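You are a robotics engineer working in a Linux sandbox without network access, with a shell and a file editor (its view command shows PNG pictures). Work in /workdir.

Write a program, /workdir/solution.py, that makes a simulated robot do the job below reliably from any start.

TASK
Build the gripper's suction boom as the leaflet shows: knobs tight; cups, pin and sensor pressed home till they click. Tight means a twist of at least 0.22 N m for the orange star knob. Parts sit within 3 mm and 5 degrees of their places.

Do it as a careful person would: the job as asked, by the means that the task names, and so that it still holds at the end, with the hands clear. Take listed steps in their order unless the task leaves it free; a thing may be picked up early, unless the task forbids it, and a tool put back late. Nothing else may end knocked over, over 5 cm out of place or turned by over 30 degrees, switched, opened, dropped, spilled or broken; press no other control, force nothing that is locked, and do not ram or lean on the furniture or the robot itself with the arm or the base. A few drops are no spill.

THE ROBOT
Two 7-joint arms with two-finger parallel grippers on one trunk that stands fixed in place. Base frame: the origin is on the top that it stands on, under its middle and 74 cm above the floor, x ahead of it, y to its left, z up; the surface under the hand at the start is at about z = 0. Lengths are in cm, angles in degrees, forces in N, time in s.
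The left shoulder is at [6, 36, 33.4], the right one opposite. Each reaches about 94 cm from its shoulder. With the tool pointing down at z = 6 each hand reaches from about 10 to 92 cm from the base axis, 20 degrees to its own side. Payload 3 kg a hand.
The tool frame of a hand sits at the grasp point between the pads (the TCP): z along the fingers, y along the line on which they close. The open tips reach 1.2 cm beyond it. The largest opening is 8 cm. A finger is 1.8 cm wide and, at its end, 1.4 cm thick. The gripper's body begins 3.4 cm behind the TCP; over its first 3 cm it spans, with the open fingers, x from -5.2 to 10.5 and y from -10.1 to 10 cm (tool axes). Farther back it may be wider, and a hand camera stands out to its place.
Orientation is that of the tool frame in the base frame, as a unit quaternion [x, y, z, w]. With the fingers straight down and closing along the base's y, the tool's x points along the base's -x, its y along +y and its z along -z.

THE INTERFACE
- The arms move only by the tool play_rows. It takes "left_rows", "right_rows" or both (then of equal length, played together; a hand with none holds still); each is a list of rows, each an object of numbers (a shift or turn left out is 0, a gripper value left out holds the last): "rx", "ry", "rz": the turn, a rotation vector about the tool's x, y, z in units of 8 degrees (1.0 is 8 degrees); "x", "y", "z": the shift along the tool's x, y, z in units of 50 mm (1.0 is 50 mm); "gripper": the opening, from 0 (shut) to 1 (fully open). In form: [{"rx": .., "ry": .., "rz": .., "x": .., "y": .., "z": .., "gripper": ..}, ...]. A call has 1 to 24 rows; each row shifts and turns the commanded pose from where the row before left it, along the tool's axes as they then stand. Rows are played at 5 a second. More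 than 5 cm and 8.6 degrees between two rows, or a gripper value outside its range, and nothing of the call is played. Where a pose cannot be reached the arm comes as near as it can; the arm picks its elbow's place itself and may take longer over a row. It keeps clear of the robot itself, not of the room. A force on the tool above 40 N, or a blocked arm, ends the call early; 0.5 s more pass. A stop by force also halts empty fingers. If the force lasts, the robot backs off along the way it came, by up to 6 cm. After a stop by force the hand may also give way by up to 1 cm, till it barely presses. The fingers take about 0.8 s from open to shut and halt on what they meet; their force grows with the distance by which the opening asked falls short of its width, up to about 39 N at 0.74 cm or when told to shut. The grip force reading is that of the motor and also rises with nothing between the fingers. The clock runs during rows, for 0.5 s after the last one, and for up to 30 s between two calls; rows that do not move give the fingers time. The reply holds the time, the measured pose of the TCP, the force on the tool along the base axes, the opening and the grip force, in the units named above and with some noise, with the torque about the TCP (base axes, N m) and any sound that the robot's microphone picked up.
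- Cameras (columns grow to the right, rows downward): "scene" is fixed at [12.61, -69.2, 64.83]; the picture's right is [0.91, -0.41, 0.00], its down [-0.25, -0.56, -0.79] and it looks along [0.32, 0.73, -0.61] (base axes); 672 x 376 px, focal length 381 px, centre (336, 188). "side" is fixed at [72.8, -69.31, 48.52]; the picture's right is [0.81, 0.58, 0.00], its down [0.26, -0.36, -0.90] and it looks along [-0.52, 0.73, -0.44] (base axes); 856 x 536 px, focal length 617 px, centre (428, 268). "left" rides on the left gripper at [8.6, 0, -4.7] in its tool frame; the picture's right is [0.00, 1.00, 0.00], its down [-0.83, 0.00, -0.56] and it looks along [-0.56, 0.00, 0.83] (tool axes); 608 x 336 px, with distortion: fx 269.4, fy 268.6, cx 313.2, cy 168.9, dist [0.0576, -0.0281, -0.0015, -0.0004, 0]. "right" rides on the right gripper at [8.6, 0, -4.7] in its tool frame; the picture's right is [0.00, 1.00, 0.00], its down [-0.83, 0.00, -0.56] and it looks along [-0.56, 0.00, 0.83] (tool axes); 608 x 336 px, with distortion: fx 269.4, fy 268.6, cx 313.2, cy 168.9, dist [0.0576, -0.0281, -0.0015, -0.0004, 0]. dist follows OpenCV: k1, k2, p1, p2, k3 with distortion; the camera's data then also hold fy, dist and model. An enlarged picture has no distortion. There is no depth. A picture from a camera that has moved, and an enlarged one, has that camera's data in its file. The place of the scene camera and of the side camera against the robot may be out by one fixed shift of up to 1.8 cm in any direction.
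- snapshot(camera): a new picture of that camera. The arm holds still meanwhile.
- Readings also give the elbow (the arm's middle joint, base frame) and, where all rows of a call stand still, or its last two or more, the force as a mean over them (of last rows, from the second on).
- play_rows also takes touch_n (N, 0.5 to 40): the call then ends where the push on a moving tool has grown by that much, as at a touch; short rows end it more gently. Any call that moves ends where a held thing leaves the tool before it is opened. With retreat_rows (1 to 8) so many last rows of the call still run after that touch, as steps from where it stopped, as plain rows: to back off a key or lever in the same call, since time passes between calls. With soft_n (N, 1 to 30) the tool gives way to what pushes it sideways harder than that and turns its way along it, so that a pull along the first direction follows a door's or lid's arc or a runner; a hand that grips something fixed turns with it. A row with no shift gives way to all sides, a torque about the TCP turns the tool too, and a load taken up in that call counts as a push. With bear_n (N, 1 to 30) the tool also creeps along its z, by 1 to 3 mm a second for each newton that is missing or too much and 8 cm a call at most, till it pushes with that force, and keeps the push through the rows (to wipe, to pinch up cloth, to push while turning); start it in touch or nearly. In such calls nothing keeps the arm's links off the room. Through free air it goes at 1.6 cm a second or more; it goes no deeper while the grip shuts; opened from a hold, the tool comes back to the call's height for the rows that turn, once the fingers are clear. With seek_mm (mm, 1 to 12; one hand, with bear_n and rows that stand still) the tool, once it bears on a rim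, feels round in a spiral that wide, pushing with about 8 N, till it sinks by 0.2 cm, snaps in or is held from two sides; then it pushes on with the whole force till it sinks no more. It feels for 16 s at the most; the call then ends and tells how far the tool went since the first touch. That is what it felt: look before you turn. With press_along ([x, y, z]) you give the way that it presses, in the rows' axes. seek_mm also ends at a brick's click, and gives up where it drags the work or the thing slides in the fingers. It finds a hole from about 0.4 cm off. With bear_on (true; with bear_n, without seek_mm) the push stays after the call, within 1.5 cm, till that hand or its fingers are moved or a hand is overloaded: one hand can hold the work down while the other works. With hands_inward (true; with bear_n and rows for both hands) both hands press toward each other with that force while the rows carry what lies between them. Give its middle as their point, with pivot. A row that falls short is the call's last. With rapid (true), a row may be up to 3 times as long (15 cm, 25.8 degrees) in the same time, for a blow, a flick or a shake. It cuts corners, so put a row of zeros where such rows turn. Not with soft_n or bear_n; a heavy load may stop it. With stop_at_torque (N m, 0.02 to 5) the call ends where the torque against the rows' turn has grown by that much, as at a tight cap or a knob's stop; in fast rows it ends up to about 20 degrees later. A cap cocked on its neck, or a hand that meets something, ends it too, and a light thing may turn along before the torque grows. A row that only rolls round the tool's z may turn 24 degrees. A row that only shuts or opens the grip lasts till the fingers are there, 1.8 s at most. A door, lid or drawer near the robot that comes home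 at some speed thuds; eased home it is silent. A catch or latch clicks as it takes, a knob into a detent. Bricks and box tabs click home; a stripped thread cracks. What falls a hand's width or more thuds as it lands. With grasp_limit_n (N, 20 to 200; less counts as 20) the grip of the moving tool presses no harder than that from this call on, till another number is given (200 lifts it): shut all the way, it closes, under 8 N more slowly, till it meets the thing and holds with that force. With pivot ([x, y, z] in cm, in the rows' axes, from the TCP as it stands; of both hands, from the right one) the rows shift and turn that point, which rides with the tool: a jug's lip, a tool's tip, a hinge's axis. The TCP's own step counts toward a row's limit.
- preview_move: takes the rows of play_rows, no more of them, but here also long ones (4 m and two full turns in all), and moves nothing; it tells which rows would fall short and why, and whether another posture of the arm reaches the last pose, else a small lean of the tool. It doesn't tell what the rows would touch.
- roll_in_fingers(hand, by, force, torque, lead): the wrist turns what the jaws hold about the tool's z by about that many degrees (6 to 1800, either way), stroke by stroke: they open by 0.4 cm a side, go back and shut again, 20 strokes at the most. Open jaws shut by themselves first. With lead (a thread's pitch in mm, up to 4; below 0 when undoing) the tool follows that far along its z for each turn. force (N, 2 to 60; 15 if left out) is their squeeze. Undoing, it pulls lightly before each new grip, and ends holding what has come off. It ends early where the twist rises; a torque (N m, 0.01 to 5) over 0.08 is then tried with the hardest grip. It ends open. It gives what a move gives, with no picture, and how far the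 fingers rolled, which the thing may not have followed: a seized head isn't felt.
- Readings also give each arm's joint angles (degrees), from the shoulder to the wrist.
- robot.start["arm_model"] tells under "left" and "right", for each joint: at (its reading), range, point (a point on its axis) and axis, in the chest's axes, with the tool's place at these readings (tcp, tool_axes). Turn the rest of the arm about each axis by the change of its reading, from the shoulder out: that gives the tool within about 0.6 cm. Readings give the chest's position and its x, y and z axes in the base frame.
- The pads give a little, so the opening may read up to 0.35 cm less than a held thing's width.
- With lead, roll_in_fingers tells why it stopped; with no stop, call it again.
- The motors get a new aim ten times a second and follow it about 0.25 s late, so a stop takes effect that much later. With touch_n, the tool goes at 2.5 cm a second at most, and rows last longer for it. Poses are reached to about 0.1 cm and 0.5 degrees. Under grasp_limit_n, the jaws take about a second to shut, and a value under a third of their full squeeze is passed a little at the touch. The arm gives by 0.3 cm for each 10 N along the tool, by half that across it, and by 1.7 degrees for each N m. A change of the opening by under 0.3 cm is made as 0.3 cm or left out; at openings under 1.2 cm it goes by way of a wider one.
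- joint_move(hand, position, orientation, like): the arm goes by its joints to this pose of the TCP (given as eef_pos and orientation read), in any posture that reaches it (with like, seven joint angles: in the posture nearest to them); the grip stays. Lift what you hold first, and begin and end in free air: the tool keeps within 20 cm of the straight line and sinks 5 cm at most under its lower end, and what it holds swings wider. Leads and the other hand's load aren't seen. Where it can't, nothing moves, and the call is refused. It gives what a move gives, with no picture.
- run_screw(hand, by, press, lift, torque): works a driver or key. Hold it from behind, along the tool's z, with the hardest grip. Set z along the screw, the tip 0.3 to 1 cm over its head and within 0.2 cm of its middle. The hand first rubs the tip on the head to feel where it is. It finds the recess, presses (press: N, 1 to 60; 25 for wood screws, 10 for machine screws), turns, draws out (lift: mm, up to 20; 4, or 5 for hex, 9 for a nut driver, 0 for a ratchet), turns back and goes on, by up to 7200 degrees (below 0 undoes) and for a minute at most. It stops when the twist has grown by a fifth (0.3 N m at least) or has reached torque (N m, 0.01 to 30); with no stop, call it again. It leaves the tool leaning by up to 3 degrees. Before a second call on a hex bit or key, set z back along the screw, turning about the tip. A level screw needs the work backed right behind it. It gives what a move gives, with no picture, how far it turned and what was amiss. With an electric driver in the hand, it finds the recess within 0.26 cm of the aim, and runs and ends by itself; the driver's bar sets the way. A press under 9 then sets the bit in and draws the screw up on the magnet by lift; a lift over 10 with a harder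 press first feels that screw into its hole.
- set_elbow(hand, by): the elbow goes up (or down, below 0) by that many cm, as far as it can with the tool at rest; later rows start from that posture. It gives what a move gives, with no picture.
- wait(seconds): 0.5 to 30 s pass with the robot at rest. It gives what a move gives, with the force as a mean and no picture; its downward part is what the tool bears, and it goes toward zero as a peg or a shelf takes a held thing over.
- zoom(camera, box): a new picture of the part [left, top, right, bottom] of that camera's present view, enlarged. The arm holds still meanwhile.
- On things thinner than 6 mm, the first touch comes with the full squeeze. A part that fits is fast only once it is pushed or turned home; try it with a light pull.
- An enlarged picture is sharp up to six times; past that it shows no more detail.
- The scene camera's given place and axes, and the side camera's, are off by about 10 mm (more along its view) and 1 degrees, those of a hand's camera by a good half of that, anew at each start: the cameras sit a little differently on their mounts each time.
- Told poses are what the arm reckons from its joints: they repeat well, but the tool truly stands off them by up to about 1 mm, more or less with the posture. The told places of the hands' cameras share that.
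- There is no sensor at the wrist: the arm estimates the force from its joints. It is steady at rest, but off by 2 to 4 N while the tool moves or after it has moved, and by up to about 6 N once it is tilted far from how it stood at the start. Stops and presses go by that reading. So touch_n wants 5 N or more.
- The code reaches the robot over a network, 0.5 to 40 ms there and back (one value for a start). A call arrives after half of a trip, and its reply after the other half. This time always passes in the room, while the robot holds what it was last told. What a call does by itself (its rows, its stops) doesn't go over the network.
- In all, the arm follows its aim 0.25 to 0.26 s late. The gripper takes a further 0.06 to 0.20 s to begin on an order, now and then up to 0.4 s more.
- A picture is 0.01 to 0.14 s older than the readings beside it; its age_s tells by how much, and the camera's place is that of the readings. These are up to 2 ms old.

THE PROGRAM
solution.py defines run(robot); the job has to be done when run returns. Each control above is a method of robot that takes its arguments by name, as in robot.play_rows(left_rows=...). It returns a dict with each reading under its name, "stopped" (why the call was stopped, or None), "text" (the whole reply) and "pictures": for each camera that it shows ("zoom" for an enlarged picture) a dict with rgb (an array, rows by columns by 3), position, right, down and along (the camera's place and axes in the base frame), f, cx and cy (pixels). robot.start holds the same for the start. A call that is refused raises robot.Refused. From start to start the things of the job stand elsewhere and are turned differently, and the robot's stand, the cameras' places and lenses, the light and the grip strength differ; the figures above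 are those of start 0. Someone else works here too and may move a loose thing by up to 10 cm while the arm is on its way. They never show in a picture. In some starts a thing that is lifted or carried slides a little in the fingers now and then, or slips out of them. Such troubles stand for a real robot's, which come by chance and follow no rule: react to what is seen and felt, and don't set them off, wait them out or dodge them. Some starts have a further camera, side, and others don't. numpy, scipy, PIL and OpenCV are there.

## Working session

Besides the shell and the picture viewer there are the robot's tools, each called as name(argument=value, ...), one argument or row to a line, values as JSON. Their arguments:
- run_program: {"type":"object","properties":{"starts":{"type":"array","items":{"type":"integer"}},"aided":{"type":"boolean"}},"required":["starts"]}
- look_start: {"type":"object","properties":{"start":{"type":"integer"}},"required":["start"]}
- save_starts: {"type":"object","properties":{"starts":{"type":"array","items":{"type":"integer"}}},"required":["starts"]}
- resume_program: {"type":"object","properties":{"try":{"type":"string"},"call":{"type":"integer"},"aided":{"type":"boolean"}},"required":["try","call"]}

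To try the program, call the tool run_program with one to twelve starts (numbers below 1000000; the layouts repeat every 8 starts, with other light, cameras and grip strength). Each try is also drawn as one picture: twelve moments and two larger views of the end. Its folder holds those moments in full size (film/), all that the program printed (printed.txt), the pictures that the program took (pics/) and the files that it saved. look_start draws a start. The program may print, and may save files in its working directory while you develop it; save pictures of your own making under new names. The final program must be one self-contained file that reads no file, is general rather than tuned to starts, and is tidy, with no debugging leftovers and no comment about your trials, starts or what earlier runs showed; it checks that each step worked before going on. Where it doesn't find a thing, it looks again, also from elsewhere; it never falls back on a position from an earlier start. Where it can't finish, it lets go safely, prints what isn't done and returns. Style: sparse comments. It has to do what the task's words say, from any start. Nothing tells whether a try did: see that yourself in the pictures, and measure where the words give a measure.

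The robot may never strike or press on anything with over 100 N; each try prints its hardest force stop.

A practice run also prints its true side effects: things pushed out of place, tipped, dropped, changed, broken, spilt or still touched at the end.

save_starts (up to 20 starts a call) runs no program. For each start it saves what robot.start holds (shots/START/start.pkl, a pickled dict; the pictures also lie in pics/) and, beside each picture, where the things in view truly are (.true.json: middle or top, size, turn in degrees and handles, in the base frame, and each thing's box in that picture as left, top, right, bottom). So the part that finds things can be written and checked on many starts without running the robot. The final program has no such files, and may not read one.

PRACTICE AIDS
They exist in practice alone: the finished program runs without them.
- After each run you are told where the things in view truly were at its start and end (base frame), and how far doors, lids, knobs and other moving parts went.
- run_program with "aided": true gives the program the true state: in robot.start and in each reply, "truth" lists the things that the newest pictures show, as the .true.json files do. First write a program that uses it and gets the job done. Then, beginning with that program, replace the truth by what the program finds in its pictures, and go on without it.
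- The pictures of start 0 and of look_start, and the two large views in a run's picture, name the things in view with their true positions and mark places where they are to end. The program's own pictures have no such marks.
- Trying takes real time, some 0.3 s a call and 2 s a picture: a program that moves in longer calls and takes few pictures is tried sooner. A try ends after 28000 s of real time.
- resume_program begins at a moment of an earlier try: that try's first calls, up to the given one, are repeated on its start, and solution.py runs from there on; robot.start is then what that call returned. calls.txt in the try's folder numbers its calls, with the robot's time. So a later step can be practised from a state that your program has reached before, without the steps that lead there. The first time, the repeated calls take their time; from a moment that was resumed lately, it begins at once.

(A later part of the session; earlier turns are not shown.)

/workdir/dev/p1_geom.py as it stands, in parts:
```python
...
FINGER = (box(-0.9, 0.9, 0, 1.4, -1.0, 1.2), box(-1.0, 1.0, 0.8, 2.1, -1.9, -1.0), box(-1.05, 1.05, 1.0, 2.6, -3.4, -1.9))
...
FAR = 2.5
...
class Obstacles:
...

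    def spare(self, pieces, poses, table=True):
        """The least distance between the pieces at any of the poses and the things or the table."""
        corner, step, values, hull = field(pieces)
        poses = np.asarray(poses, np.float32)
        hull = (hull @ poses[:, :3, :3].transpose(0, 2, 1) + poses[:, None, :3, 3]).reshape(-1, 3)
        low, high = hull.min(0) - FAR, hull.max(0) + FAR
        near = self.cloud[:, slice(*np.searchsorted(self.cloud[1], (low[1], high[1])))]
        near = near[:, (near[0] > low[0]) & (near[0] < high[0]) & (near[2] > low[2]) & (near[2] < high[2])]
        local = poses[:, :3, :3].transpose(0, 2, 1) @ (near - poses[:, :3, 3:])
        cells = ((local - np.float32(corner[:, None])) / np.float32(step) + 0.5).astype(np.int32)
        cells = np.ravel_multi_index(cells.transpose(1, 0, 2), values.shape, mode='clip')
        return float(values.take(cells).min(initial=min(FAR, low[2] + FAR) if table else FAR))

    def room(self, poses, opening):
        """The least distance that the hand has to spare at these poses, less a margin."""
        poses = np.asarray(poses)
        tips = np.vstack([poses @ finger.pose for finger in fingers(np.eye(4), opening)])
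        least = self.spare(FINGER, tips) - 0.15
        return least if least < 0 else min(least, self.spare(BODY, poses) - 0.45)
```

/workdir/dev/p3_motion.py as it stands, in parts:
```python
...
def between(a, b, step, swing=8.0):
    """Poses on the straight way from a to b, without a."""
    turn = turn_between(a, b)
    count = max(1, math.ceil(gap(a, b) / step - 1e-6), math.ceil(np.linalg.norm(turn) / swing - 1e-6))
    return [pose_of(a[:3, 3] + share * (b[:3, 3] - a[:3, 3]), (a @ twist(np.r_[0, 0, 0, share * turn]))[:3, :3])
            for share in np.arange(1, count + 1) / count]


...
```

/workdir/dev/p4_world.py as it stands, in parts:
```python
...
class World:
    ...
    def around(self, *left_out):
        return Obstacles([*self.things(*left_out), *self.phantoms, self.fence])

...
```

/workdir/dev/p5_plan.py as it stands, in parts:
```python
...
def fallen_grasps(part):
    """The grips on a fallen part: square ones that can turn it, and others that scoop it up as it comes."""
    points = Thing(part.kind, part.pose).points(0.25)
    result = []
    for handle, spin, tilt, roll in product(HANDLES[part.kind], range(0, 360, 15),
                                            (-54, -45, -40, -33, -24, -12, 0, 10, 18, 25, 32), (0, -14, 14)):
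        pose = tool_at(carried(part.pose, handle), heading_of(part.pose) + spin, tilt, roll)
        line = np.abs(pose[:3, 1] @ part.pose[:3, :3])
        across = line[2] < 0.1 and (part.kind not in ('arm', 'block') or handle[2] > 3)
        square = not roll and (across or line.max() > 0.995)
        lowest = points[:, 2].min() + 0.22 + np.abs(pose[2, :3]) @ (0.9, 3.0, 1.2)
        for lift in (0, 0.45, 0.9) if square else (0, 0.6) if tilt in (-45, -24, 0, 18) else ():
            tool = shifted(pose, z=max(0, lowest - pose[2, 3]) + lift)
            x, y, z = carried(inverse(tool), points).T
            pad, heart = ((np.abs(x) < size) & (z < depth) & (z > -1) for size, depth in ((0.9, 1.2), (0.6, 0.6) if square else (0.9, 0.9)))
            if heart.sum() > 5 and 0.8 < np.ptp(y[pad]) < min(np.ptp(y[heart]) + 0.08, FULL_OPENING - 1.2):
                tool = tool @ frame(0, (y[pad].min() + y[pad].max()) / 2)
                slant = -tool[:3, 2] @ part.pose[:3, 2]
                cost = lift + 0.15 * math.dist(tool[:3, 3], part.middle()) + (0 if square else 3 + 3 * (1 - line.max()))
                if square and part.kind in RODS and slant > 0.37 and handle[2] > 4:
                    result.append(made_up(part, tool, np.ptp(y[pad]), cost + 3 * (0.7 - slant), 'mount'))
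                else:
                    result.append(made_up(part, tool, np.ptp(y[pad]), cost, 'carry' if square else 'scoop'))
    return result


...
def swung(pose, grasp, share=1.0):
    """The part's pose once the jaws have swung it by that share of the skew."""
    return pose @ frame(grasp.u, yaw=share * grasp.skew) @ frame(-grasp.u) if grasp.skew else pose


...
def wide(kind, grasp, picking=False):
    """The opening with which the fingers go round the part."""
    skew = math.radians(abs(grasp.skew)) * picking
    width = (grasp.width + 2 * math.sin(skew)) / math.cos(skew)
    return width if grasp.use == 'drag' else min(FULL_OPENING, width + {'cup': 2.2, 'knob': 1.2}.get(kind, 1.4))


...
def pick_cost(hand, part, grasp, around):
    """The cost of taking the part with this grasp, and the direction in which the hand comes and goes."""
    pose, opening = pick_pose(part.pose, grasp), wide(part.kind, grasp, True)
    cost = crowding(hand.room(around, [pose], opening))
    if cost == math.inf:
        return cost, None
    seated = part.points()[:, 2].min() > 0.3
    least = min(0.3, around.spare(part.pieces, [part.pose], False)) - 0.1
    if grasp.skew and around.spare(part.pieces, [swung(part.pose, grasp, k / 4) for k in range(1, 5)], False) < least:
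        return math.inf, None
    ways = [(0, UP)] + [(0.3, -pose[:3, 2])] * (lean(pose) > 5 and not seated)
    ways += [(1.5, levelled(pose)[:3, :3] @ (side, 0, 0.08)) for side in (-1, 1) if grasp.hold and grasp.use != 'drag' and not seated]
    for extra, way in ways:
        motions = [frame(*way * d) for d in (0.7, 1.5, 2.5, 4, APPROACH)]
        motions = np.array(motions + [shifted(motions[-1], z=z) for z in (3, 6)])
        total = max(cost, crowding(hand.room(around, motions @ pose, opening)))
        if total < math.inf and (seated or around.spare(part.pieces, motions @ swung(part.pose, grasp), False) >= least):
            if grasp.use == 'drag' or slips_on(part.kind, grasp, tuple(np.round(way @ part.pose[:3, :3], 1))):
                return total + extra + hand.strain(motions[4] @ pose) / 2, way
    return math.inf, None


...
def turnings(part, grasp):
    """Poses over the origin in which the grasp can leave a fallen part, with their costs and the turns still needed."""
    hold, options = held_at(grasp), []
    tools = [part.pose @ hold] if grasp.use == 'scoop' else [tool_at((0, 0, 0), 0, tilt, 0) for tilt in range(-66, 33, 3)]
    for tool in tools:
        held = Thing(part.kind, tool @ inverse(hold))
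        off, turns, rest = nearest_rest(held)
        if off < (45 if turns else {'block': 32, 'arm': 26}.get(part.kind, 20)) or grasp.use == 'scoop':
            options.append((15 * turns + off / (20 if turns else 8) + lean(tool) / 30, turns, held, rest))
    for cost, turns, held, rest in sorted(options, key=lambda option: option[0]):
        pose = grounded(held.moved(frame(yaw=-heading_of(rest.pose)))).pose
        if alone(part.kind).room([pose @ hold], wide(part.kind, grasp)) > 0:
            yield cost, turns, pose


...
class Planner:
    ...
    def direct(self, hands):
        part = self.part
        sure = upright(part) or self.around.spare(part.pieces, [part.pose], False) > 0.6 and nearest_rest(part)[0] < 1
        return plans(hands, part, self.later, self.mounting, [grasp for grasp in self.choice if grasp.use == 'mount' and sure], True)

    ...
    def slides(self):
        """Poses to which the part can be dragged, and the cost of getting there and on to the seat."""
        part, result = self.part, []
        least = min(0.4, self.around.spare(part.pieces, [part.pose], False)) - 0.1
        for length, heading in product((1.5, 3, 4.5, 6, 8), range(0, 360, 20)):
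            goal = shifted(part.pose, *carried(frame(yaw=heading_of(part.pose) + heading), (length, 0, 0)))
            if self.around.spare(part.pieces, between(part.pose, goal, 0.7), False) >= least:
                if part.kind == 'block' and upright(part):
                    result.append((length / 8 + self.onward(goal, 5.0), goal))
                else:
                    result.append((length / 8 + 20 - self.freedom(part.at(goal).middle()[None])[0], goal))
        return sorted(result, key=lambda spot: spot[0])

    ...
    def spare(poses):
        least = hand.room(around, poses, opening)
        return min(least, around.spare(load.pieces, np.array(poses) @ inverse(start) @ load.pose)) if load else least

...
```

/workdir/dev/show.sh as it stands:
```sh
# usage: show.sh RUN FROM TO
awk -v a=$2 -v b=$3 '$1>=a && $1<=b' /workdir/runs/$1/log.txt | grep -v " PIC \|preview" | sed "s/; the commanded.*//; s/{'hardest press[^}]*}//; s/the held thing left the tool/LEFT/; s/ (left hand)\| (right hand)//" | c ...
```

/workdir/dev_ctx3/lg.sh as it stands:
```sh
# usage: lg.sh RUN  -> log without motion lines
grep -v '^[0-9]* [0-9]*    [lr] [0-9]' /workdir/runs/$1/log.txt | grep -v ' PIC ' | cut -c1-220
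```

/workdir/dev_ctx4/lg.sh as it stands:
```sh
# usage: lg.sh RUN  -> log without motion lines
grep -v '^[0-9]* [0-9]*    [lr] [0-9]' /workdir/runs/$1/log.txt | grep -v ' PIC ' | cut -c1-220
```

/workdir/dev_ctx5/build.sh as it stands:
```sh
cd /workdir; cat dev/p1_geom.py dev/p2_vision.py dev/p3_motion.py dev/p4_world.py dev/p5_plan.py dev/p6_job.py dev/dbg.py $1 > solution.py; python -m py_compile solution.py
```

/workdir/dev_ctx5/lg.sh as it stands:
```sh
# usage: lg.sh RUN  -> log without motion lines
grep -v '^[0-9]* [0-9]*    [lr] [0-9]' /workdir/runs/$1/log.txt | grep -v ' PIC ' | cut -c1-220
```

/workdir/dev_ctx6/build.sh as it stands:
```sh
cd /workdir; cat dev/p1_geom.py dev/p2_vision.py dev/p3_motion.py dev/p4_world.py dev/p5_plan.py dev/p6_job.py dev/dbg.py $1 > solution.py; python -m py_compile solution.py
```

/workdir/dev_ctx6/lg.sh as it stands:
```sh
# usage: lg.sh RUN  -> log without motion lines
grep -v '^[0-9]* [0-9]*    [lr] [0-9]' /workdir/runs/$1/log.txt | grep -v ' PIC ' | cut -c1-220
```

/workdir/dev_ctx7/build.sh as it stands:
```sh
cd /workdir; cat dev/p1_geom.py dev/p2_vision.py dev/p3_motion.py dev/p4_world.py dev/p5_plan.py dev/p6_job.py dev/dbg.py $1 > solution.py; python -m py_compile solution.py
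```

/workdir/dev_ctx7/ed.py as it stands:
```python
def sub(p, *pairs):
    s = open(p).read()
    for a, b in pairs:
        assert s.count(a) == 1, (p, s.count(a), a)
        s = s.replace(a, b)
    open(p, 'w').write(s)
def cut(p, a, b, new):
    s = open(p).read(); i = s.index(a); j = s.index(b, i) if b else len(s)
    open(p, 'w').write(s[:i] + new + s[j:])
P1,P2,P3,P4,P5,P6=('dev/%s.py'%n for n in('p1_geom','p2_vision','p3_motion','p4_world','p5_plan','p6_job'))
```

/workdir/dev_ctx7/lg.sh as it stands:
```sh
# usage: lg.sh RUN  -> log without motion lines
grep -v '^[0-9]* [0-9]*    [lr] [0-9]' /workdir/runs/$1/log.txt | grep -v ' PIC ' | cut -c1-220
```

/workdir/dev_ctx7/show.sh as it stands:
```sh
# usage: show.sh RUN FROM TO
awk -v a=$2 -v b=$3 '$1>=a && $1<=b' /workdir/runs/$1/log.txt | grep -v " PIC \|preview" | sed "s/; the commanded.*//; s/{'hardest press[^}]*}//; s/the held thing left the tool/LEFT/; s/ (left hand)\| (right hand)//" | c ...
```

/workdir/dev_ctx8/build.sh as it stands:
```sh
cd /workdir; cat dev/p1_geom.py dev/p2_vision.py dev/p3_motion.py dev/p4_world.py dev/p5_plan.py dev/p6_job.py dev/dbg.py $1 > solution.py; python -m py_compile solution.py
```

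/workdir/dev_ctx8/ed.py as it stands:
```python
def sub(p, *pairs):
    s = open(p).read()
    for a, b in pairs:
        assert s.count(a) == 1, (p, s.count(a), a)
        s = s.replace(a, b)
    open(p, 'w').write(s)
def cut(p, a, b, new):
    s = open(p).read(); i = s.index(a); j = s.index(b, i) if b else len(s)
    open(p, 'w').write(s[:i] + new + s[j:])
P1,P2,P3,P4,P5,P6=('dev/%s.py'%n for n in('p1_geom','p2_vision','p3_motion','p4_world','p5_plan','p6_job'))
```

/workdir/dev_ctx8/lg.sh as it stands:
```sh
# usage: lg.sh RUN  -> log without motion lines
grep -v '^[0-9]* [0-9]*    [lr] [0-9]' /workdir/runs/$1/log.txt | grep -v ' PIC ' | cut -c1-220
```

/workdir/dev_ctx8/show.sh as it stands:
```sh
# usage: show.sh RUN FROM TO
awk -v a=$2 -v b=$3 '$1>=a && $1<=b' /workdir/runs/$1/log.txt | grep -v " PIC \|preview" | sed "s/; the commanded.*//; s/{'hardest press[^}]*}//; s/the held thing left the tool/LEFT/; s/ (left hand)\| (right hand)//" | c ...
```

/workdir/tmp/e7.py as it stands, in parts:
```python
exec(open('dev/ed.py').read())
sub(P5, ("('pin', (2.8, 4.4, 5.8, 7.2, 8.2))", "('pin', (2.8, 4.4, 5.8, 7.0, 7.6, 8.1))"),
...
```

```bash
cd /workdir && cat > tmp/e8.py <<'EOF'
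exec(open('dev/ed.py').read())
sub(P1, ('''    def spare(self, pieces, poses, table=True):
        """The least distance between the pieces at any of the poses and the things or the table."""''',
'''    def spare(self, pieces, poses, table=FAR):
        """The least distance between the pieces at any of the poses and the things, or the table if it is that near."""'''),
("min(initial=min(FAR, low[2] + FAR) if table else FAR))", "min(initial=low[2] + FAR if low[2] + FAR < table else FAR))"),
("least = self.spare(FINGER, tips) - 0.15", "least = self.spare(FINGER, tips, 0.2) - 0.15"),
("    def room(self, poses, opening):", '''    def beside(self, part, poses):
        """The least distance between the things and a part that moves on the table."""
        return self.spare(part.pieces, poses, -1)

    def room(self, poses, opening):'''))
sub(P5, ("min(0.3, around.spare(part.pieces, [part.pose], False))", "min(0.3, around.beside(part, [part.pose]))"),
("around.spare(part.pieces, [swung(part.pose, grasp, k / 4) for k in range(1, 5)], False)", "around.beside(part, [swung(part.pose, grasp, k / 4) for k in range(1, 5)])"),
("around.spare(part.pieces, motions @ swung(part.pose, grasp), False)", "around.beside(part, motions @ swung(part.pose, grasp))"),
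("self.around.spare(part.pieces, [part.pose], False) > 0.6", "self.around.beside(part, [part.pose]) > 0.6"),
("min(0.4, self.around.spare(part.pieces, [part.pose], False))", "min(0.4, self.around.beside(part, [part.pose]))"),
("self.around.spare(part.pieces, between(part.pose, goal, 0.7), False)", "self.around.beside(part, between(part.pose, goal, 0.7))"),
("else (0.9, 0.9)))", "else (0.9, 0.7)))"),
("cost = lift + 0.15", "cost = 2 * lift + 0.15"),
("wide(part.kind, grasp)) > 0:", "wide(part.kind, grasp)) > 0.05:"))
EOF
python tmp/e8.py; grep -n "False)" dev/p5_plan.py; export OMP_NUM_THREADS=1 OPENBLAS_NUM_THREADS=1; (timeout 500 python dev/t23.py rand 100 114 > tmp/a.txt 2>&1 &  timeout 500 python dev/t23.py rand 114 128 > tmp/b.txt 2>&1; wait); cat tmp/a.txt tmp/b.txt
```

```text
121:def wide(kind, grasp, picking=False):
206:def plans(hands, part, around, placing, choice, final=False):
325:                poses = place_poses(self.part.kind, grasp, goal, False)
100 L6 knob 3 (5 -14 15) NONE 2s
101 L2 spring 1 (-16 18 213) r carry c22.4 w3.2 lean 18->3 @[16 26] | l carry c7.8 w2.0 lean 18->54 @[26 28] | l M c0.1 w1.9 lean 0->0 7s
102 L0 cup 2 (10 25 203) l carry c21.8 w4.2 lean 45->27 @[16 32] | l carry c3.6 w5.0 lean 45->21 @[14 36] | l M c0.0 w4.1 lean 0->0 52s
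103 L4 sensor 0 (-10 -20 310) l scoop c25.9 w3.2 lean 0->0 @[10 40] | l M c2.0 w1.8 lean 33->59 3s
104 L6 pin 0 (-7 -9 96) NONE 2s
105 L6 arm 1 (-9 6 283) l carry c12.7 w1.2 lean 18->63 @[16 46] | l M c0.3 w1.2 lean 0->0 7s
106 L2 block 0 (-8 32 320) l drag c38.2 w0.3 lean 55->55 @[-2 32] | r M c3.6 w3.6 lean 0->0 6s
107 L0 knob 2 (-15 0 265) l carry c21.9 w3.4 lean 0->18 @[26 46] | l carry c3.9 w3.4 lean 40->18 @[26 44] | l M c0.3 w3.0 lean 0->0 11s
108 L6 spring 0 (12 -2 322) l M c0.3 w1.9 lean 0->0 0s
109 L4 cup 1 (12 16 119) l scoop c24.8 w4.3 lean 28->28 @[12 38] | l carry c3.7 w5.0 lean 18->48 @[12 38] | l M c0.0 w4.1 lean 0->0 11s
110 L4 sensor 0 (3 14 181) NONE 1s
111 L3 pin 0 (-6 0 237) NONE 2s
112 L1 arm 0 (10 19 6) l carry c5.0 w1.2 lean 24->24 @[22 37] | l M c1.5 w1.2 lean 35->35 1s
113 L2 block 3 (5 31 273) l carry c21.7 w5.6 lean 45->21 @[ 0 46] | l carry c14.9 w5.6 lean 18->42 @[ 0 46] | l M c2.3 w3.6 lean 0->0 32s
114 L1 knob 2 (4 -4 253) NONE 2s
115 L5 spring 1 (-16 3 296) r carry c20.5 w3.2 lean 0->0 @[10 32] | l carry c7.5 w2.0 lean 18->54 @[16 40] | l M c0.1 w1.9 lean 0->0 7s
116 L1 cup 0 (2 29 342) l M c1.4 w4.1 lean 35->35 0s
117 L1 sensor 0 (10 7 130) l carry c23.8 w1.8 lean 24->21 @[22 42] | l M c2.6 w1.8 lean 33->59 3s
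118 L3 pin 0 (6 -14 78) r drag c66.4 w0.3 lean 47->47 @[  9 -10] | l scoop c36.5 w5.3 lean 0->0 @[12 40] | l M c8.6 w1.4 lean 45->48 9s
119 L5 arm 1 (-11 -23 317) NONE 3s
120 L2 block 3 (3 -30 170) l carry c28.1 w5.6 lean 12->60 @[ 0 46] | l carry c13.8 w5.6 lean 18->42 @[ 0 46] | l M c2.3 w3.6 lean 0->0 27s
121 L3 knob 2 (7 -4 139) l scoop c40.2 w3.3 lean 24->24 @[26 38] | l carry c16.4 w3.4 lean 12->18 @[26 38] | l carry c7.7 w3.4 lean 12->27 @[26 42] | l M c1.5 w3.0 lean 0->0 17s
122 L6 spring 1 (-2 -8 75) NONE 1s
123 L2 cup 0 (7 27 100) l M c0.2 w4.1 lean 0->0 0s
124 L7 sensor 0 (-3 30 269) l carry c26.1 w1.8 lean 18->18 @[12 42] | l M c2.0 w1.8 lean 40->52 3s
125 L6 pin 0 (-6 18 283) NONE 2s
126 L2 arm 0 (3 31 44) l M c0.8 w1.2 lean 12->12 0s
127 L4 block 0 (-14 -13 328) r M c2.2 w3.6 lean 0->0 1s
```

```bash
cd /workdir && cat dev/x8.py > dev/x10.py && echo "Drop.chance = staticmethod(lambda kind: 0.16 if Drop.count < 4 else 0)" >> dev/x10.py && sh dev/build.sh dev/x10.py && python -m pyflakes solution.py 2>/dev/null | head
```

```text
(no output)
```

run_program(
  starts=[0,1,2,3],
  aided=true,
)

```text
start 0: the program ran to its end; ended at 2417 s after 1494 calls; force stops 0; side effects: none; picture: runs/034_start0/film.png
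truly, at the start (base frame, cm): black cup arm middle [29.5, 30.5, 3.7], turned -88.0 degrees; yellow stem spring middle [41.3, 29.7, 1.7], turned -90.0 degrees; black cup arm middle [29.9, 38.3, 3.7], turned -87.0 degrees; yellow stem spring middle [40.6, 36.3, 1.7], turned -73.0 degrees; black cup arm middle [40.3, 50.4, 3.7], turned -60.0 degrees; yellow stem spring middle [44.6, 39.7, 1.7], turned -78.0 degrees; red locator block middle [26.0, -28.3, 1.5], turned -91.0 degrees; blue bellows cup middle [43.0, -19.0, 2.9], turned -90.0 degrees; blue bellows cup middle [43.0, -27.0, 2.9], turned -90.0 degrees; blue bellows cup middle [43.0, -35.0, 2.9], turned -90.0 degrees; tall locating pin middle [26.0, -37.0, 5.6], turned -90.0 degrees; orange-tipped sensor middle [32.0, -37.0, 4.6], turned -90.0 degrees; orange star knob middle [45.7, 20.9, 1.2], turned -68.0 degrees; orange star knob middle [38.1, -1.1, 1.2], turned -70.0 degrees; orange star knob middle [38.9, 16.4, 1.2], turned -90.0 degrees; orange star knob middle [47.0, 9.4, 1.2], turned -112.0 degrees
truly, at the end (base frame, cm): black cup arm middle [32.3, -13.5, 8.9], turned -90.0 degrees; yellow stem spring middle [35.0, -13.5, 9.9], turned -126.0 degrees; black cup arm middle [27.7, -2.4, 8.9], turned 90.0 degrees; yellow stem spring middle [25.1, -2.5, 9.9], turned -162.0 degrees; black cup arm middle [32.3, 19.5, 8.9], turned -90.0 degrees; yellow stem spring middle [35.1, 19.4, 9.9], turned -109.0 degrees; red locator block middle [30.0, 8.5, 6.7], turned -90.0 degrees; blue bellows cup middle [35.0, -13.5, 13.7], turned -135.0 degrees; blue bellows cup middle [25.0, -2.4, 13.7], turned -75.0 degrees; blue bellows cup middle [35.0, 19.5, 13.7], turned -30.0 degrees; tall locating pin middle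 [25.0, 8.6, 12.2], turned -75.0 degrees; orange-tipped sensor middle [35.0, 8.5, 11.2], turned 16.0 degrees; orange star knob middle [30.0, 19.5, 9.4], turned 27.0 degrees; orange star knob middle [30.0, 8.5, 9.4], turned -93.0 degrees; orange star knob middle [30.0, -2.5, 9.4], turned 147.0 degrees; orange star knob middle [30.0, -13.5, 9.4], turned 79.0 degrees
done

start 1: the program ran to its end; ended at 416 s after 1557 calls; force stops 0; side effects: sb arm is still touched; picture: runs/034_start1/film.png
truly, at the start (base frame, cm): black cup arm middle [26.8, 48.5, 3.7], turned -79.0 degrees; yellow stem spring middle [35.2, 40.4, 1.7], turned -66.0 degrees; black cup arm middle [12.0, 51.4, 3.7], turned -98.0 degrees; yellow stem spring middle [35.3, 46.1, 1.7], turned -71.0 degrees; black cup arm middle [20.0, 60.3, 3.7], turned -61.0 degrees; yellow stem spring middle [35.6, 60.7, 1.7], turned -94.0 degrees; red locator block middle [24.0, -10.5, 1.5], turned -114.0 degrees; blue bellows cup middle [38.0, -4.0, 2.9], turned -90.0 degrees; blue bellows cup middle [38.0, -12.0, 2.9], turned -90.0 degrees; blue bellows cup middle [38.0, -20.0, 2.9], turned -90.0 degrees; tall locating pin middle [21.0, -22.0, 5.6], turned -90.0 degrees; orange-tipped sensor middle [27.0, -22.0, 4.6], turned -90.0 degrees; orange star knob middle [39.1, 33.3, 1.2], turned -100.0 degrees; orange star knob middle [29.1, 15.1, 1.2], turned -127.0 degrees; orange star knob middle [32.4, 31.9, 1.2], turned -70.0 degrees; orange star knob middle [32.4, 5.8, 1.2], turned -121.0 degrees
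truly, at the end (base frame, cm): black cup arm middle [23.9, 13.4, 13.8], turned 95.0 degrees; yellow stem spring middle [35.2, 40.4, 1.7], turned -66.0 degrees; black cup arm middle [12.0, 51.4, 3.7], turned -98.0 degrees; yellow stem spring middle [35.3, 46.1, 1.7], turned -71.0 degrees; black cup arm middle [27.3, 34.6, 8.9], turned -90.0 degrees; yellow stem spring middle [35.6, 60.7, 1.7], turned -94.0 degrees; red locator block middle [24.0, -10.5, 1.5], turned -114.0 degrees; blue bellows cup middle [38.0, -4.0, 2.9], turned -90.0 degrees; blue bellows cup middle [38.0, -12.0, 2.9], turned -90.0 degrees; blue bellows cup middle [38.0, -20.0, 2.9], turned -90.0 degrees; tall locating pin middle [21.0, -22.0, 5.6], turned -90.0 degrees; orange-tipped sensor middle [27.0, -22.0, 4.6], turned -90.0 degrees; orange star knob middle [39.1, 33.3, 1.2], turned -100.0 degrees; orange star knob middle [37.0, 16.0, 1.2], turned -150.0 degrees; orange star knob middle [43.0, 50.0, 1.2], turned 10.0 degrees; orange star knob middle [39.0, 8.0, 1.2], turned 0.0 degrees
failed: Trouble('the arm could not be brought to stud 3')

start 2: the program ran to its end; ended at 2115 s after 1310 calls; force stops 28, the hardest at 60 N; side effects: sb block is still touched; picture: runs/034_start2/film.png
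truly, at the start (base frame, cm): black cup arm middle [29.2, 33.1, 3.7], turned -96.0 degrees; yellow stem spring middle [50.0, 24.2, 1.7], turned -117.0 degrees; black cup arm middle [24.5, 40.8, 3.7], turned -93.0 degrees; yellow stem spring middle [48.3, 33.0, 1.7], turned -63.0 degrees; black cup arm middle [34.3, 49.0, 3.7], turned -103.0 degrees; yellow stem spring middle [47.5, 42.1, 1.7], turned -62.0 degrees; red locator block middle [28.7, -28.5, 1.5], turned -85.0 degrees; blue bellows cup middle [43.0, -19.0, 2.9], turned -90.0 degrees; blue bellows cup middle [43.0, -27.0, 2.9], turned -90.0 degrees; blue bellows cup middle [43.0, -35.0, 2.9], turned -90.0 degrees; tall locating pin middle [26.0, -37.0, 5.6], turned -90.0 degrees; orange-tipped sensor middle [32.0, -37.0, 4.6], turned -90.0 degrees; orange star knob middle [36.7, 9.4, 1.2], turned -123.0 degrees; orange star knob middle [44.0, 12.4, 1.2], turned -106.0 degrees; orange star knob middle [38.8, 0.6, 1.2], turned -110.0 degrees; orange star knob middle [36.6, -7.3, 1.2], turned -126.0 degrees
truly, at the end (base frame, cm): black cup arm middle [27.7, -2.5, 8.9], turned 90.0 degrees; yellow stem spring middle [34.3, 5.7, 1.0], turned 84.0 degrees; black cup arm middle [32.3, -13.5, 8.9], turned -91.0 degrees; yellow stem spring middle [35.1, 19.4, 9.9], turned -63.0 degrees; black cup arm middle [32.3, 19.4, 8.9], turned -90.0 degrees; yellow stem spring middle [25.1, -2.5, 9.9], turned -167.0 degrees; red locator block middle [30.0, 8.6, 6.7], turned -90.0 degrees; blue bellows cup middle [43.0, -19.0, 2.9], turned -90.0 degrees; blue bellows cup middle [43.0, -27.0, 2.9], turned -90.0 degrees; blue bellows cup middle [43.0, -35.0, 2.9], turned -90.0 degrees; tall locating pin middle [26.0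, -37.0, 5.6], turned -90.0 degrees; orange-tipped sensor middle [32.0, -37.0, 4.6], turned -90.0 degrees; orange star knob middle [30.0, 19.5, 9.4], turned 88.0 degrees; orange star knob middle [30.0, -2.5, 9.4], turned 150.0 degrees; orange star knob middle [30.0, -13.5, 9.4], turned 180.0 degrees; orange star knob middle [30.0, 8.5, 9.4], turned 149.0 degrees
failed: Trouble('the spring could not be brought to stud 4')

start 3: the program ran to its end; ended at 2630 s after 1516 calls; force stops 0; side effects: none; picture: runs/034_start3/film.png
truly, at the start (base frame, cm): black cup arm middle [30.3, 40.5, 3.7], turned -93.0 degrees; yellow stem spring middle [46.1, 37.7, 1.7], turned -50.0 degrees; black cup arm middle [25.5, 50.2, 3.7], turned -94.0 degrees; yellow stem spring middle [34.1, 46.9, 1.7], turned -63.0 degrees; black cup arm middle [31.4, 58.1, 3.7], turned -64.0 degrees; yellow stem spring middle [40.6, 54.6, 1.7], turned -107.0 degrees; red locator block middle [15.3, -15.1, 1.5], turned -105.0 degrees; blue bellows cup middle [43.0, -9.0, 2.9], turned -90.0 degrees; blue bellows cup middle [43.0, -17.0, 2.9], turned -90.0 degrees; blue bellows cup middle [43.0, -25.0, 2.9], turned -90.0 degrees; tall locating pin middle [26.0, -27.0, 5.6], turned -90.0 degrees; orange-tipped sensor middle [32.0, -27.0, 4.6], turned -90.0 degrees; orange star knob middle [35.3, 24.3, 1.2], turned -90.0 degrees; orange star knob middle [42.4, 26.4, 1.2], turned -52.0 degrees; orange star knob middle [45.8, 20.2, 1.2], turned -69.0 degrees; orange star knob middle [46.4, 10.3, 1.2], turned -108.0 degrees
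truly, at the end (base frame, cm): black cup arm middle [32.3, -3.5, 8.9], turned -90.0 degrees; yellow stem spring middle [24.9, 7.6, 9.9], turned -128.0 degrees; black cup arm middle [27.7, 7.5, 8.9], turned 89.0 degrees; yellow stem spring middle [35.0, 29.6, 9.9], turned 179.0 degrees; black cup arm middle [32.3, 29.6, 8.9], turned -90.0 degrees; yellow stem spring middle [34.8, 28.5, 1.0], turned 154.0 degrees; red locator block middle [30.0, 18.6, 6.7], turned -90.0 degrees; blue bellows cup middle [43.0, -9.0, 2.9], turned -90.0 degrees; blue bellows cup middle [43.0, -17.0, 2.9], turned -90.0 degrees; blue bellows cup middle [43.0, -25.0, 2.9], turned -90.0 degrees; tall locating pin middle [26.0, -27.0, 5.6], turned -90.0 degrees; orange-tipped sensor middle [32.0, -27.0, 4.6], turned -90.0 degrees; orange star knob middle [30.0, 18.5, 9.4], turned -157.0 degrees; orange star knob middle [30.0, -3.5, 9.4], turned 81.0 degrees; orange star knob middle [30.0, 7.5, 9.4], turned 95.0 degrees; orange star knob middle [30.0, 29.5, 9.4], turned -156.0 degrees
failed: Trouble('the spring could not be brought to stud 4')
```

```bash
cd /workdir; for s in 0 1 2 3; do echo "== $s"; sh dev/lg.sh 034_start$s | grep -E "FORCED|TROUBLE|LEADS|RECOG|ASKEW|ENTER|GONE|stage|NO ROUTE|ASKANCE|left the" | cut -c1-190 | awk '{k=$3 $4 $5 $6 $7; if (c[k]++ < 2) print}' | head -32; done
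```

```text
== 0
133 130 PLAN knob left stage 3.48 [  0.     2.3    3.18 230.    12.     0.     0.     0.67] carry 0 lean 12 12 [0. 0. 1.] [50.02 29.02  0.   40.    0.  ]
160 170 PLAN knob right stage 2.4 [  0.     2.3    2.97 120.    12.     0.     0.     0.  ] carry 0 lean 12 12 [0. 0. 1.] [42.04 -0.99  0.   30.    0.  ]
246 296 PLAN arm left stage 3.84 [  5.    5.    1.2  45.  -35.    0.    0.    0. ] carry 0 lean 35 35 [0. 0. 1.] [28.03 39.03  0.    0.    0.  ]
285 347 FORCED DROP [40.7, 28.8, 19.0]
285 347 TROUBLE the left hand was stopped: the held thing left the tool
291 353 GONE spring [41.35 29.72  0.    0.    0.  ]
291 353 LEADS arm [(0.55, [37.8, 27.9, 1.8], 90), (0.35, [37.7, 27.9, 1.8], 90), (0.35, [35.5, 31.0, 1.8], 90)]
297 359 RECOGNISE arm [37.81 27.87  1.8 ] [-51.22  90.  ] [  0.28   0.78 137.02]
297 359 ENTER arm [37.81 27.87  1.8 ] None False
297 359 LEADS spring [(0.95, [39.9, 29.1, 1.6], 0), (0.48, [40.2, 28.6, 1.0], 90)]
303 368 RECOGNISE spring [39.94 29.1   1.61] [-15.32   0.  ] [ 0.54  1.   33.75]
303 368 ENTER spring [39.94 29.1   1.61] None False
309 379 PLAN arm left stage 22.73 [0.   0.   5.6  0.   0.   0.   0.   2.25] carry [  0.    -0.9    0.3  -76.58 -76.58 -64.26] lean 10 9 [0. 0. 1.] [57.08 46.14  1.8  60.   89.  ]
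322 404 FORCED DROP [50.51, 37.99, 8.66]
322 404 TROUBLE the left hand was stopped: the held thing left the tool
328 408 LEADS arm [(0.55, [48.5, 46.9, 1.8], 90)]
334 415 RECOGNISE arm [48.54 46.86  1.8 ] [ 5.31 90.  ] [  0.32   0.68 141.7 ]
334 415 ENTER arm [48.54 46.86  1.8 ] None False
340 432 PLAN arm left stage 7.39 [0.   0.   1.19 0.   0.   0.   0.   0.63] carry [  5.01   0.     5.3  -82.32 -82.32 -59.81] lean 18 66 [0. 0. 1.] [29.25 47.18  0.19 60.    6.  ]
364 477 RECOGNISE arm [29.89 49.16  2.36] [57.83  0.  ] [  0.42   0.96 123.24]
364 477 ENTER arm [29.89 49.16  2.36] None False
389 515 FORCED DROP [33.19, 50.63, 11.14]
396 524 LEADS arm [(0.54, [24.5, 52.3, 1.8], 90)]
402 529 RECOGNISE arm [24.51 52.36  1.8 ] [61.1 90. ] [  0.3    0.76 138.06]
402 529 ENTER arm [24.51 52.36  1.8 ] None False
408 542 PLAN arm left stage 19.59 [0.   0.   3.   0.   0.   0.   0.   1.17] carry [   3.5    -0.45    1.5    12.71 -120.95 -120.95] lean 12 12 [0. 0. 1.] [26.06 46.63  1.8  -0.   90.  ]
433 583 RECOGNISE arm [27.97 48.97  1.8 ] [-0.1 90. ] [  0.33   0.67 145.34]
433 583 ENTER arm [27.97 48.97  1.8 ] None False
439 599 PLAN arm left stage 7.09 [0.   0.   1.19 0.   0.   0.   0.   0.63] carry [  5.01   0.     5.3  -82.32 -82.32 -59.81] lean 18 66 [0. 0. 1.] [27.26 47.15  0.19 60.    6.  ]
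464 645 RECOGNISE arm [27.65 49.3   2.36] [55.64  0.  ] [  0.37   0.95 122.46]
464 645 ENTER arm [27.65 49.3   2.36] None False
503 715 PLAN block left stage 10.64 [  1.9    3.     0.3  240.   -12.     0.     0.     3.48] drag 0 lean 12 12 [0. 0. 1.] [ 25.56 -25.28   0.    -0.58   0.  ]
== 1
96 48 NO ROUTE 26 d0096.pkl
202 91 NO ROUTE 0 d0202.pkl
213 125 PLAN knob left stage 5.04 [  0.     2.3    2.97   0.   -24.     0.     0.     0.  ] carry 0 lean 24 24 [0. 0. 1.] [ 36.99  16.01   0.   -30.     0.  ]
236 154 PLAN knob left stage 5.04 [  0.     2.8    2.97 180.    12.     0.     0.     0.5 ] carry 0 lean 12 12 [0. 0. 1.] [ 39.     8.01   0.   120.     0.  ]
259 190 PLAN knob left stage 5.89 [  0.     2.8    3.18 -10.   -35.     0.     0.     1.17] carry 0 lean 35 35 [0. 0. 1.] [42.97 50.01  0.   70.    0.  ]
314 261 PLAN arm left stage 5.49 [  5.    5.    1.2   0.  -12.    0.    0.    0. ] mount 0 lean 12 12 [0. 0. 1.] [26.98 54.03  0.    0.    0.  ]
353 314 TROUBLE the left hand was stopped: out of reach
381 316 NO ROUTE 26 d0381.pkl
381 316 TROUBLE no free way for the left hand
409 318 NO ROUTE 26 d0409.pkl
409 318 TROUBLE no free way for the left hand
437 321 NO ROUTE 26 d0437.pkl
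465 323 NO ROUTE 26 d0465.pkl
493 326 NO ROUTE 26 d0493.pkl
521 328 NO ROUTE 26 d0521.pkl
549 330 NO ROUTE 26 d0549.pkl
577 333 NO ROUTE 26 d0577.pkl
605 335 NO ROUTE 26 d0605.pkl
633 338 NO ROUTE 26 d0633.pkl
661 340 NO ROUTE 26 d0661.pkl
689 342 NO ROUTE 26 d0689.pkl
717 345 NO ROUTE 26 d0717.pkl
745 347 NO ROUTE 26 d0745.pkl
773 350 NO ROUTE 26 d0773.pkl
801 352 NO ROUTE 26 d0801.pkl
829 354 NO ROUTE 26 d0829.pkl
857 357 NO ROUTE 26 d0857.pkl
885 359 NO ROUTE 26 d0885.pkl
913 361 NO ROUTE 26 d0913.pkl
941 364 NO ROUTE 26 d0941.pkl
969 366 NO ROUTE 26 d0969.pkl
997 368 NO ROUTE 26 d0997.pkl
== 2
84 128 PLAN knob left stage 3.03 [  0.     2.3    2.97   0.   -12.     0.     0.     0.  ] carry 0 lean 12 12 [0. 0. 1.] [ 42.01  26.97   0.   -30.     0.  ]
87 134 TROUBLE the knob has been moved
95 143 ASKEW [  44.75   11.66    1.28 -129.47   67.06] [ 0.03  0.   40.35]
95 143 RECOGNISE knob [43.95 12.33  1.42] [-128.14   58.  ] [ 0.03  0.   38.85]
98 152 LEADS knob [(1.04, [37.8, 14.6, 1.2], 0), (0.68, [37.5, 14.7, 1.0], 0), (0.59, [38.0, 14.8, 1.5], 90), (0.56, [37.6, 14.9, 1.4], 58)]
104 157 RECOGNISE knob [37.85 14.55  1.25] [14.1  0. ] [ 0.62  1.   28.05]
104 157 ENTER knob [37.85 14.55  1.25] None False
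110 167 PLAN knob left stage 6.61 [  0.     2.8    3.32 200.    12.     0.     0.     1.83] carry 0 lean 12 12 [0. 0. 1.] [42.01 26.97  0.   10.    0.  ]
137 205 PLAN knob right stage 3.52 [  0.     2.3    2.97   0.   -24.     0.     0.     0.  ] carry 0 lean 24 24 [0. 0. 1.] [44.01 -7.03  0.   30.    0.  ]
164 247 PLAN knob left stage 3.66 [  0.     2.3    2.97 180.    12.     0.     0.     0.  ] carry 0 lean 12 12 [0. 0. 1.] [40.01 38.97  0.   60.    0.  ]
332 506 FORCED DROP [41.03, 2.82, 13.51]
332 506 TROUBLE the right hand was stopped: the held thing left the tool
338 513 GONE knob [38.82  0.61  0.   10.02  0.  ]
338 513 LEADS knob [(1.08, [36.9, -0.8, 1.2], 0), (0.69, [36.6, -0.9, 1.4], 58), (0.68, [36.8, -0.9, 1.0], 0), (0.52, [41.0, 11.2, 1.4], 58), (0.48, [41.2, 10.8, 1.2], 0), (0.45, [41.2, 11.4
344 518 RECOGNISE knob [36.91 -0.74  1.25] [-3.84  0.  ] [ 0.63  0.97 27.9 ]
344 518 ENTER knob [36.91 -0.74  1.25] None False
350 529 RECOGNISE knob [41.48 10.93  1.53] [-104.44   90.  ] [ 0.32  0.94 48.6 ]
350 529 ENTER knob [41.48 10.93  1.53] None False
360 553 PLAN knob left stage 23.42 [0.   0.   3.4  0.   0.   0.   0.   1.02] carry [  0.     0.61   1.8   51.3  -51.3   79.  ] lean 24 45 [0. 0. 1.] [ 29.06  49.62   1.01 -60.    69.  ]
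384 592 RECOGNISE knob [28.4  49.21  1.42] [-59.01  58.  ] [ 0.4   0.99 49.65]
384 592 ENTER knob [28.4  49.21  1.42] None False
391 608 PLAN knob left stage 10.18 [0.   0.   3.4  0.   0.   0.   0.   0.16] carry [  0.     0.     2.4   83.74 -83.74  58.63] lean 12 51 [0. 0. 1.] [  36.37   48.79    0.23 -120.     19.  ]
417 649 RECOGNISE knob [36.98 48.56  1.25] [-116.12    0.  ] [ 0.56  1.   29.25]
417 649 ENTER knob [36.98 48.56  1.25] None False
439 679 FORCED DROP [31.51, 20.92, 16.17]
439 679 TROUBLE the left hand was stopped: the held thing left the tool
446 685 GONE knob [42.01 26.97  0.   10.    0.  ]
446 685 LEADS knob [(0.92, [44.3, 27.6, 1.2], 0), (0.76, [40.4, 22.5, 1.4], 58), (0.65, [44.9, 27.9, 1.0], 0), (0.57, [40.2, 22.5, 1.5], 90), (0.56, [44.3, 27.9, 1.5], 90), (0.52, [44.4, 27.
452 692 RECOGNISE knob [44.33 27.59  1.25] [-16.95   0.  ] [ 0.68  1.   28.2 ]
452 692 ENTER knob [44.33 27.59  1.25] None False
458 702 RECOGNISE knob [40.35 22.55  1.42] [71. 58.] [ 0.32  1.   42.45]
458 702 ENTER knob [40.35 22.55  1.42] None False
== 3
83 129 PLAN knob left stage 4.83 [  0.     2.3    3.32  20.   -24.     0.     0.     1.33] carry 0 lean 24 24 [0. 0. 1.] [ 45.99  47.01   0.   -50.     0.  ]
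152 220 FORCED DROP [30.04, 47.74, 20.94]
152 220 TROUBLE the left hand was stopped: the held thing left the tool
158 224 GONE spring [34.1  46.92  0.    0.    0.  ]
158 224 LEADS arm [(0.37, [33.2, 40.5, 8.8], 90), (0.31, [32.3, 38.6, 8.8], 90)]
164 232 RECOGNISE arm [30.03 40.55  2.36] [-3.12  0.  ] [  0.39   1.   131.3 ]
171 246 ASKEW [ 34.03  38.82   4.91 -91.66  92.13] [ 0.14  0.66 82.68]
171 246 RECOGNISE arm [31.74 37.04  4.6 ] [-93.35  90.  ] [ 0.12  0.72 85.02]
171 246 LEADS spring []
197 283 LEADS arm [(0.55, [43.9, 40.2, 1.8], 90), (0.4, [43.9, 40.4, 1.8], 90), (0.37, [43.2, 44.1, 1.8], 90), (0.35, [45.2, 40.5, 2.4], 0)]
205 306 RECOGNISE arm [43.89 40.25  1.8 ] [-79.73  90.  ] [  0.3    0.75 141.96]
205 306 ENTER arm [43.89 40.25  1.8 ] None False
205 306 LEADS spring [(0.66, [36.8, 39.2, 1.0], 90), (0.53, [37.0, 39.0, 1.6], 0)]
211 319 RECOGNISE spring [36.77 39.24  1.  ] [134.24  90.  ] [ 0.24  0.92 36.15]
211 319 ENTER spring [36.77 39.24  1.  ] None False
216 334 GONE spring [46.15 37.77  0.    0.    0.  ]
216 334 TROUBLE something has been moved
221 338 LEADS spring [(0.86, [47.1, 37.8, 1.6], 0), (0.41, [47.4, 38.4, 1.0], 90)]
228 350 RECOGNISE spring [47.09 37.85  1.61] [-14.32   0.  ] [ 0.52  0.95 32.85]
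228 350 ENTER spring [47.09 37.85  1.61] None False
234 356 PLAN spring left stage 63.72 [ 0.    0.    0.3   0.    0.    0.    0.   45.32] drag [ -2.77   0.99  -0.14  86.25  68.88 119.7 ] lean 28 28 [0.39 0.24 0.89] [ 39.67  40.51   1.   134.
250 381 RECOGNISE spring [36.63 39.94  1.  ] [-43.59  90.  ] [ 0.33  0.94 27.9 ]
250 381 ENTER spring [36.63 39.94  1.  ] None False
256 389 PLAN spring left stage 66.89 [ 0.   0.   0.3  0.   0.   0.   0.  45. ] drag [  -2.63    0.97    2.65  -34.61   77.82 -129.18] lean 55 55 [0.18 0.8  0.57] [ 37.09  43.54   1.   -43.87
273 421 RECOGNISE spring [38.61 41.51  1.  ] [-41.55  90.  ] [ 0.29  0.92 33.6 ]
273 421 ENTER spring [38.61 41.51  1.  ] None False
278 431 GONE arm [ 45.85  42.62   1.8  -79.73  90.  ]
278 431 TROUBLE something has been moved
283 435 LEADS arm [(0.54, [45.3, 41.1, 1.8], 90), (0.37, [45.2, 41.2, 1.8], 90)]
289 446 RECOGNISE arm [45.29 41.06  1.8 ] [-80.29  90.  ] [  0.32   0.74 137.02]
289 446 ENTER arm [45.29 41.06  1.8 ] None False
295 460 PLAN arm left stage 18.2 [0.   0.   3.   0.   0.   0.   0.   0.14] carry [   1.7     0.      1.5    -0.    127.28 -127.28] lean 0 0 [0. 0. 1.] [ 58.35  60.99   1.8  -90.    90.  ]
```

```bash
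cd /workdir && sh dev/show.sh 034_start1 335 356 230; grep -m3 "^35[5-9] .*preview\|^9[0-5] .*preview" runs/034_start1/log.txt | cut -c1-300; sh dev/show.sh 034_start1 62 100 200 | tail -12
```

```text
335 289 BOOM [25.   18.03  0.    0.03  0.  ] [ 0.01 -0.04  0.  ] [ 0.83  1.   50.4 ]
337 294    l 22  [33.11, 54.22, 14.58] yaw 0 lean 34 F [2.1, 0.1, 0.1] Tz 0.2 op 2.6 0.0 E [13 40 65] sw 0  
339 294 EXAMINE arm [26.98 54.03  0.    0.    0.  ] -> [27.08 54.06  0.    1.18  0.  ] [ 0.45  0.99 57.98]
339 294     truth err [-0.02  0.01 -0.05] yaw 0.2 tilt 0 vs 0.0
340 294 PLAN arm left mount 2.82 [5.  5.  1.2 0.  0.  0.  0.  0. ] mount 0 lean 0 0 [0. 0. 1.] [  25.01   12.48    5.2  -179.97    0.  ]
342 298    l 10  [32.05, 54.2, 10.99] yaw 1 lean 0 F [1.3, 0.0, 0.9] Tz 0.19 op 2.6 0.0 E [ 8 40 66] sw 3  
343 298 LAST [0. 0.] [ 0.47  0.95 57.98]
343 298     truth err [-0.02  0.01 -0.05] yaw 0.1 tilt 0 vs 0.0
344 299    l 1  [32.14, 54.22, 11.0] yaw 1 lean 0 F [1.5, 0.7, 0.2] Tz 0.16 op 2.6 0.1 E [ 8 40 66] sw 3  
345 302    l 12 {'touch_n': 8} [32.12, 54.13, 4.98] yaw 1 lean 0 F [0.9, 0.9, 0.2] Tz 0.25 op 2.6 0.1 E [18 42 64] sw -4  
346 303    l 2  [32.1, 54.11, 4.98] yaw 1 lean 0 F [0.9, 0.8, 0.2] Tz 0.26 op 2.6 0.1 E [18 42 64] sw -4  
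347 304    l 3 {'grasp_limit_n': 200} [32.11, 54.11, 4.98] yaw 1 lean 0 F [0.9, 0.8, 0.3] Tz 0.25 op 1.2 33.1 E [18 42 64] sw -4  
348 304     truth err [-0.02  0.01 -0.05] yaw 0.1 tilt 0 vs 0.0
348 304 NOTE arm [-0.01 -0.04  0.  ] [ 0.43  0.9  46.02]
348 304     truth err [-0.03 -0.03 -0.05] yaw -0.3 tilt 0 vs 0.0
349 306    l 5  [32.12, 54.14, 6.48] yaw 1 lean 0 F [0.0, 0.3, -2.5] Tz 0.01 op 1.2 32.8 E [15 41 64] sw -2  
350 307    l 4  [32.03, 54.14, 10.98] yaw 1 lean 0 F [0.9, 0.6, -2.4] Tz -0.01 op 1.2 33.2 E [ 8 40 66] sw 4  
352 313    l 24  [25.84, 16.26, 15.16] yaw -152 lean 0 F [0.9, 1.0, -1.9] Tz 0.01 op 1.2 32.7 E [12 52 61] sw 29  
353 314    l 6  [21.22, 13.1, 15.15] yaw -174 lean 0 F [0.8, 1.2, -3.2] Tz 0.08 op 1.2 32.5 E [17 54 59] sw 37  {'left hand out of reach, approached as far as the arm can': "row 4 (row 4: the arm would meet the robot's body; short
353 314 TROUBLE the left hand was stopped: out of reach
354 315    l 3  [21.21, 13.11, 15.15] yaw -174 lean 0 F [0.6, 1.0, -3.3] Tz 0.11 op 1.2 32.6 E [17 54 59] sw 37  
355 316    l 0 {'hand': 'left', 'by': 25} [21.21, 13.11, 15.15] yaw -174 lean 0 F [0.6, 1.0, -3.3] Tz 0.11 op 1.2 33.1 E [17 54 59] sw 37  {'left hand out of reach, approached as far as the arm can': 'row 1'}
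90 48   preview right hand would fall short: row 11, 12 (row 11: the arm would meet the other arm; short by 1.1 cm and 6.0 degrees; no clear posture reaches the last pose from here; it d
91 48   preview right hand would fall short: row 11, 12 (row 11: the arm would meet the other arm; short by 1.2 cm and 6.0 degrees; no clear posture reaches the last pose from here; it d
92 48   preview right hand would fall short: row 13, 14 (row 13: the arm would meet the other arm; short by 1.1 cm and 10.0 degrees; no clear posture reaches the last pose from here; it 
96 48 NO ROUTE 26 d0096.pkl
98 54    r 20  [24.05, 17.47, 17.23] yaw -139 lean 15 F [1.8, 1.9, -1.3] Tz 0.21 op 8.0 0.0 E [ 14 -23  62] sw -9  
```

```bash
cd /workdir && for s in 2 3; do echo "== $s"; sh dev/lg.sh 034_start$s | grep -E "FORCED|TROUBLE|ENTER|stage|NO ROUTE|ASKANCE" | cut -c1-150 | awk '$1>460' | awk '{k=$3 $4 $5 $6 $7; if (c[k]++ < 3) print}' | tail -22; done
```

```text
== 2
1220 2003 PLAN spring left stage 69.73 [ 0.    0.    0.3   0.    0.    0.    0.   45.01] drag [ -2.72   1.16   2.29  -1.8  131.99  28.42] lean 47 47 [
1228 2019 TROUBLE the left hand was stopped: stopped in row 3 (left hand): the force on the tool passed its limit at 48 N (the readings are from after
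1228 2019 TROUBLE no hand can get at the part
1228 2019 TROUBLE no hand can get at the part
1246 2028 NO ROUTE 0 d1246.pkl
1246 2028 NO ROUTE 0 d1246.pkl
1246 2028 NO ROUTE 0 d1246.pkl
1267 2039 NO ROUTE 0 d1267.pkl
1267 2039 NO ROUTE 0 d1267.pkl
1267 2039 NO ROUTE 0 d1267.pkl
1282 2072 NO ROUTE 0 d1282.pkl
1282 2072 NO ROUTE 0 d1282.pkl
1282 2072 NO ROUTE 0 d1282.pkl
1285 2076 NO ROUTE 0 d1285.pkl
1285 2076 NO ROUTE 0 d1285.pkl
1285 2076 NO ROUTE 0 d1285.pkl
1300 2110 NO ROUTE 0 d1300.pkl
1300 2110 NO ROUTE 0 d1300.pkl
1300 2110 NO ROUTE 0 d1300.pkl
1310 2115 NO ROUTE 0 d1310.pkl
1310 2115 NO ROUTE 0 d1310.pkl
1310 2115 NO ROUTE 0 d1310.pkl
== 3
683 1117 ENTER knob [46.95 12.8   1.42] None False
689 1129 PLAN knob right stage 19.43 [0.   0.   3.4  0.   0.   0.   0.   0.07] carry [  0.     0.     1.8   85.15  85.15 -57.43] lean 10 9 [0. 0. 1.] 
715 1176 ENTER knob [ 56.05 -34.83   1.42] None False
721 1190 PLAN knob right stage 4.57 [0.   0.   3.4  0.   0.   0.   0.   0.07] carry [   0.      0.      1.8   104.09 -104.09   37.89] lean 18 39 [0. 0
745 1228 ENTER knob [ 56.18 -30.89   1.25] None False
1307 2287 FORCED DROP [36.08, 31.14, 15.64]
1307 2287 TROUBLE the left hand was stopped: the held thing left the tool
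1346 2333 ENTER spring [34.74 28.55  1.  ] None False
1346 2333 TROUBLE no hand can get at the part
1346 2333 TROUBLE no hand can get at the part
1423 2463 TROUBLE no hand can get at the part
1431 2473 ENTER spring [34.79 28.46  1.  ] None False
1439 2485 ENTER spring [34.78 28.47  1.  ] None False
1447 2497 ENTER spring [34.8  28.47  1.  ] None False
1456 2516 ENTER spring [34.77 28.44  1.  ] None False
1464 2528 ENTER spring [34.79 28.46  1.  ] None False
1473 2547 ENTER spring [34.78 28.44  1.  ] None False
1481 2559 ENTER spring [34.79 28.46  1.  ] None False
1490 2578 ENTER spring [34.79 28.45  1.  ] None False
1498 2594 ENTER spring [34.77 28.44  1.  ] None False
1508 2614 ENTER spring [34.8  28.45  1.  ] None False
1516 2630 ENTER spring [34.78 28.44  1.  ] None False
```

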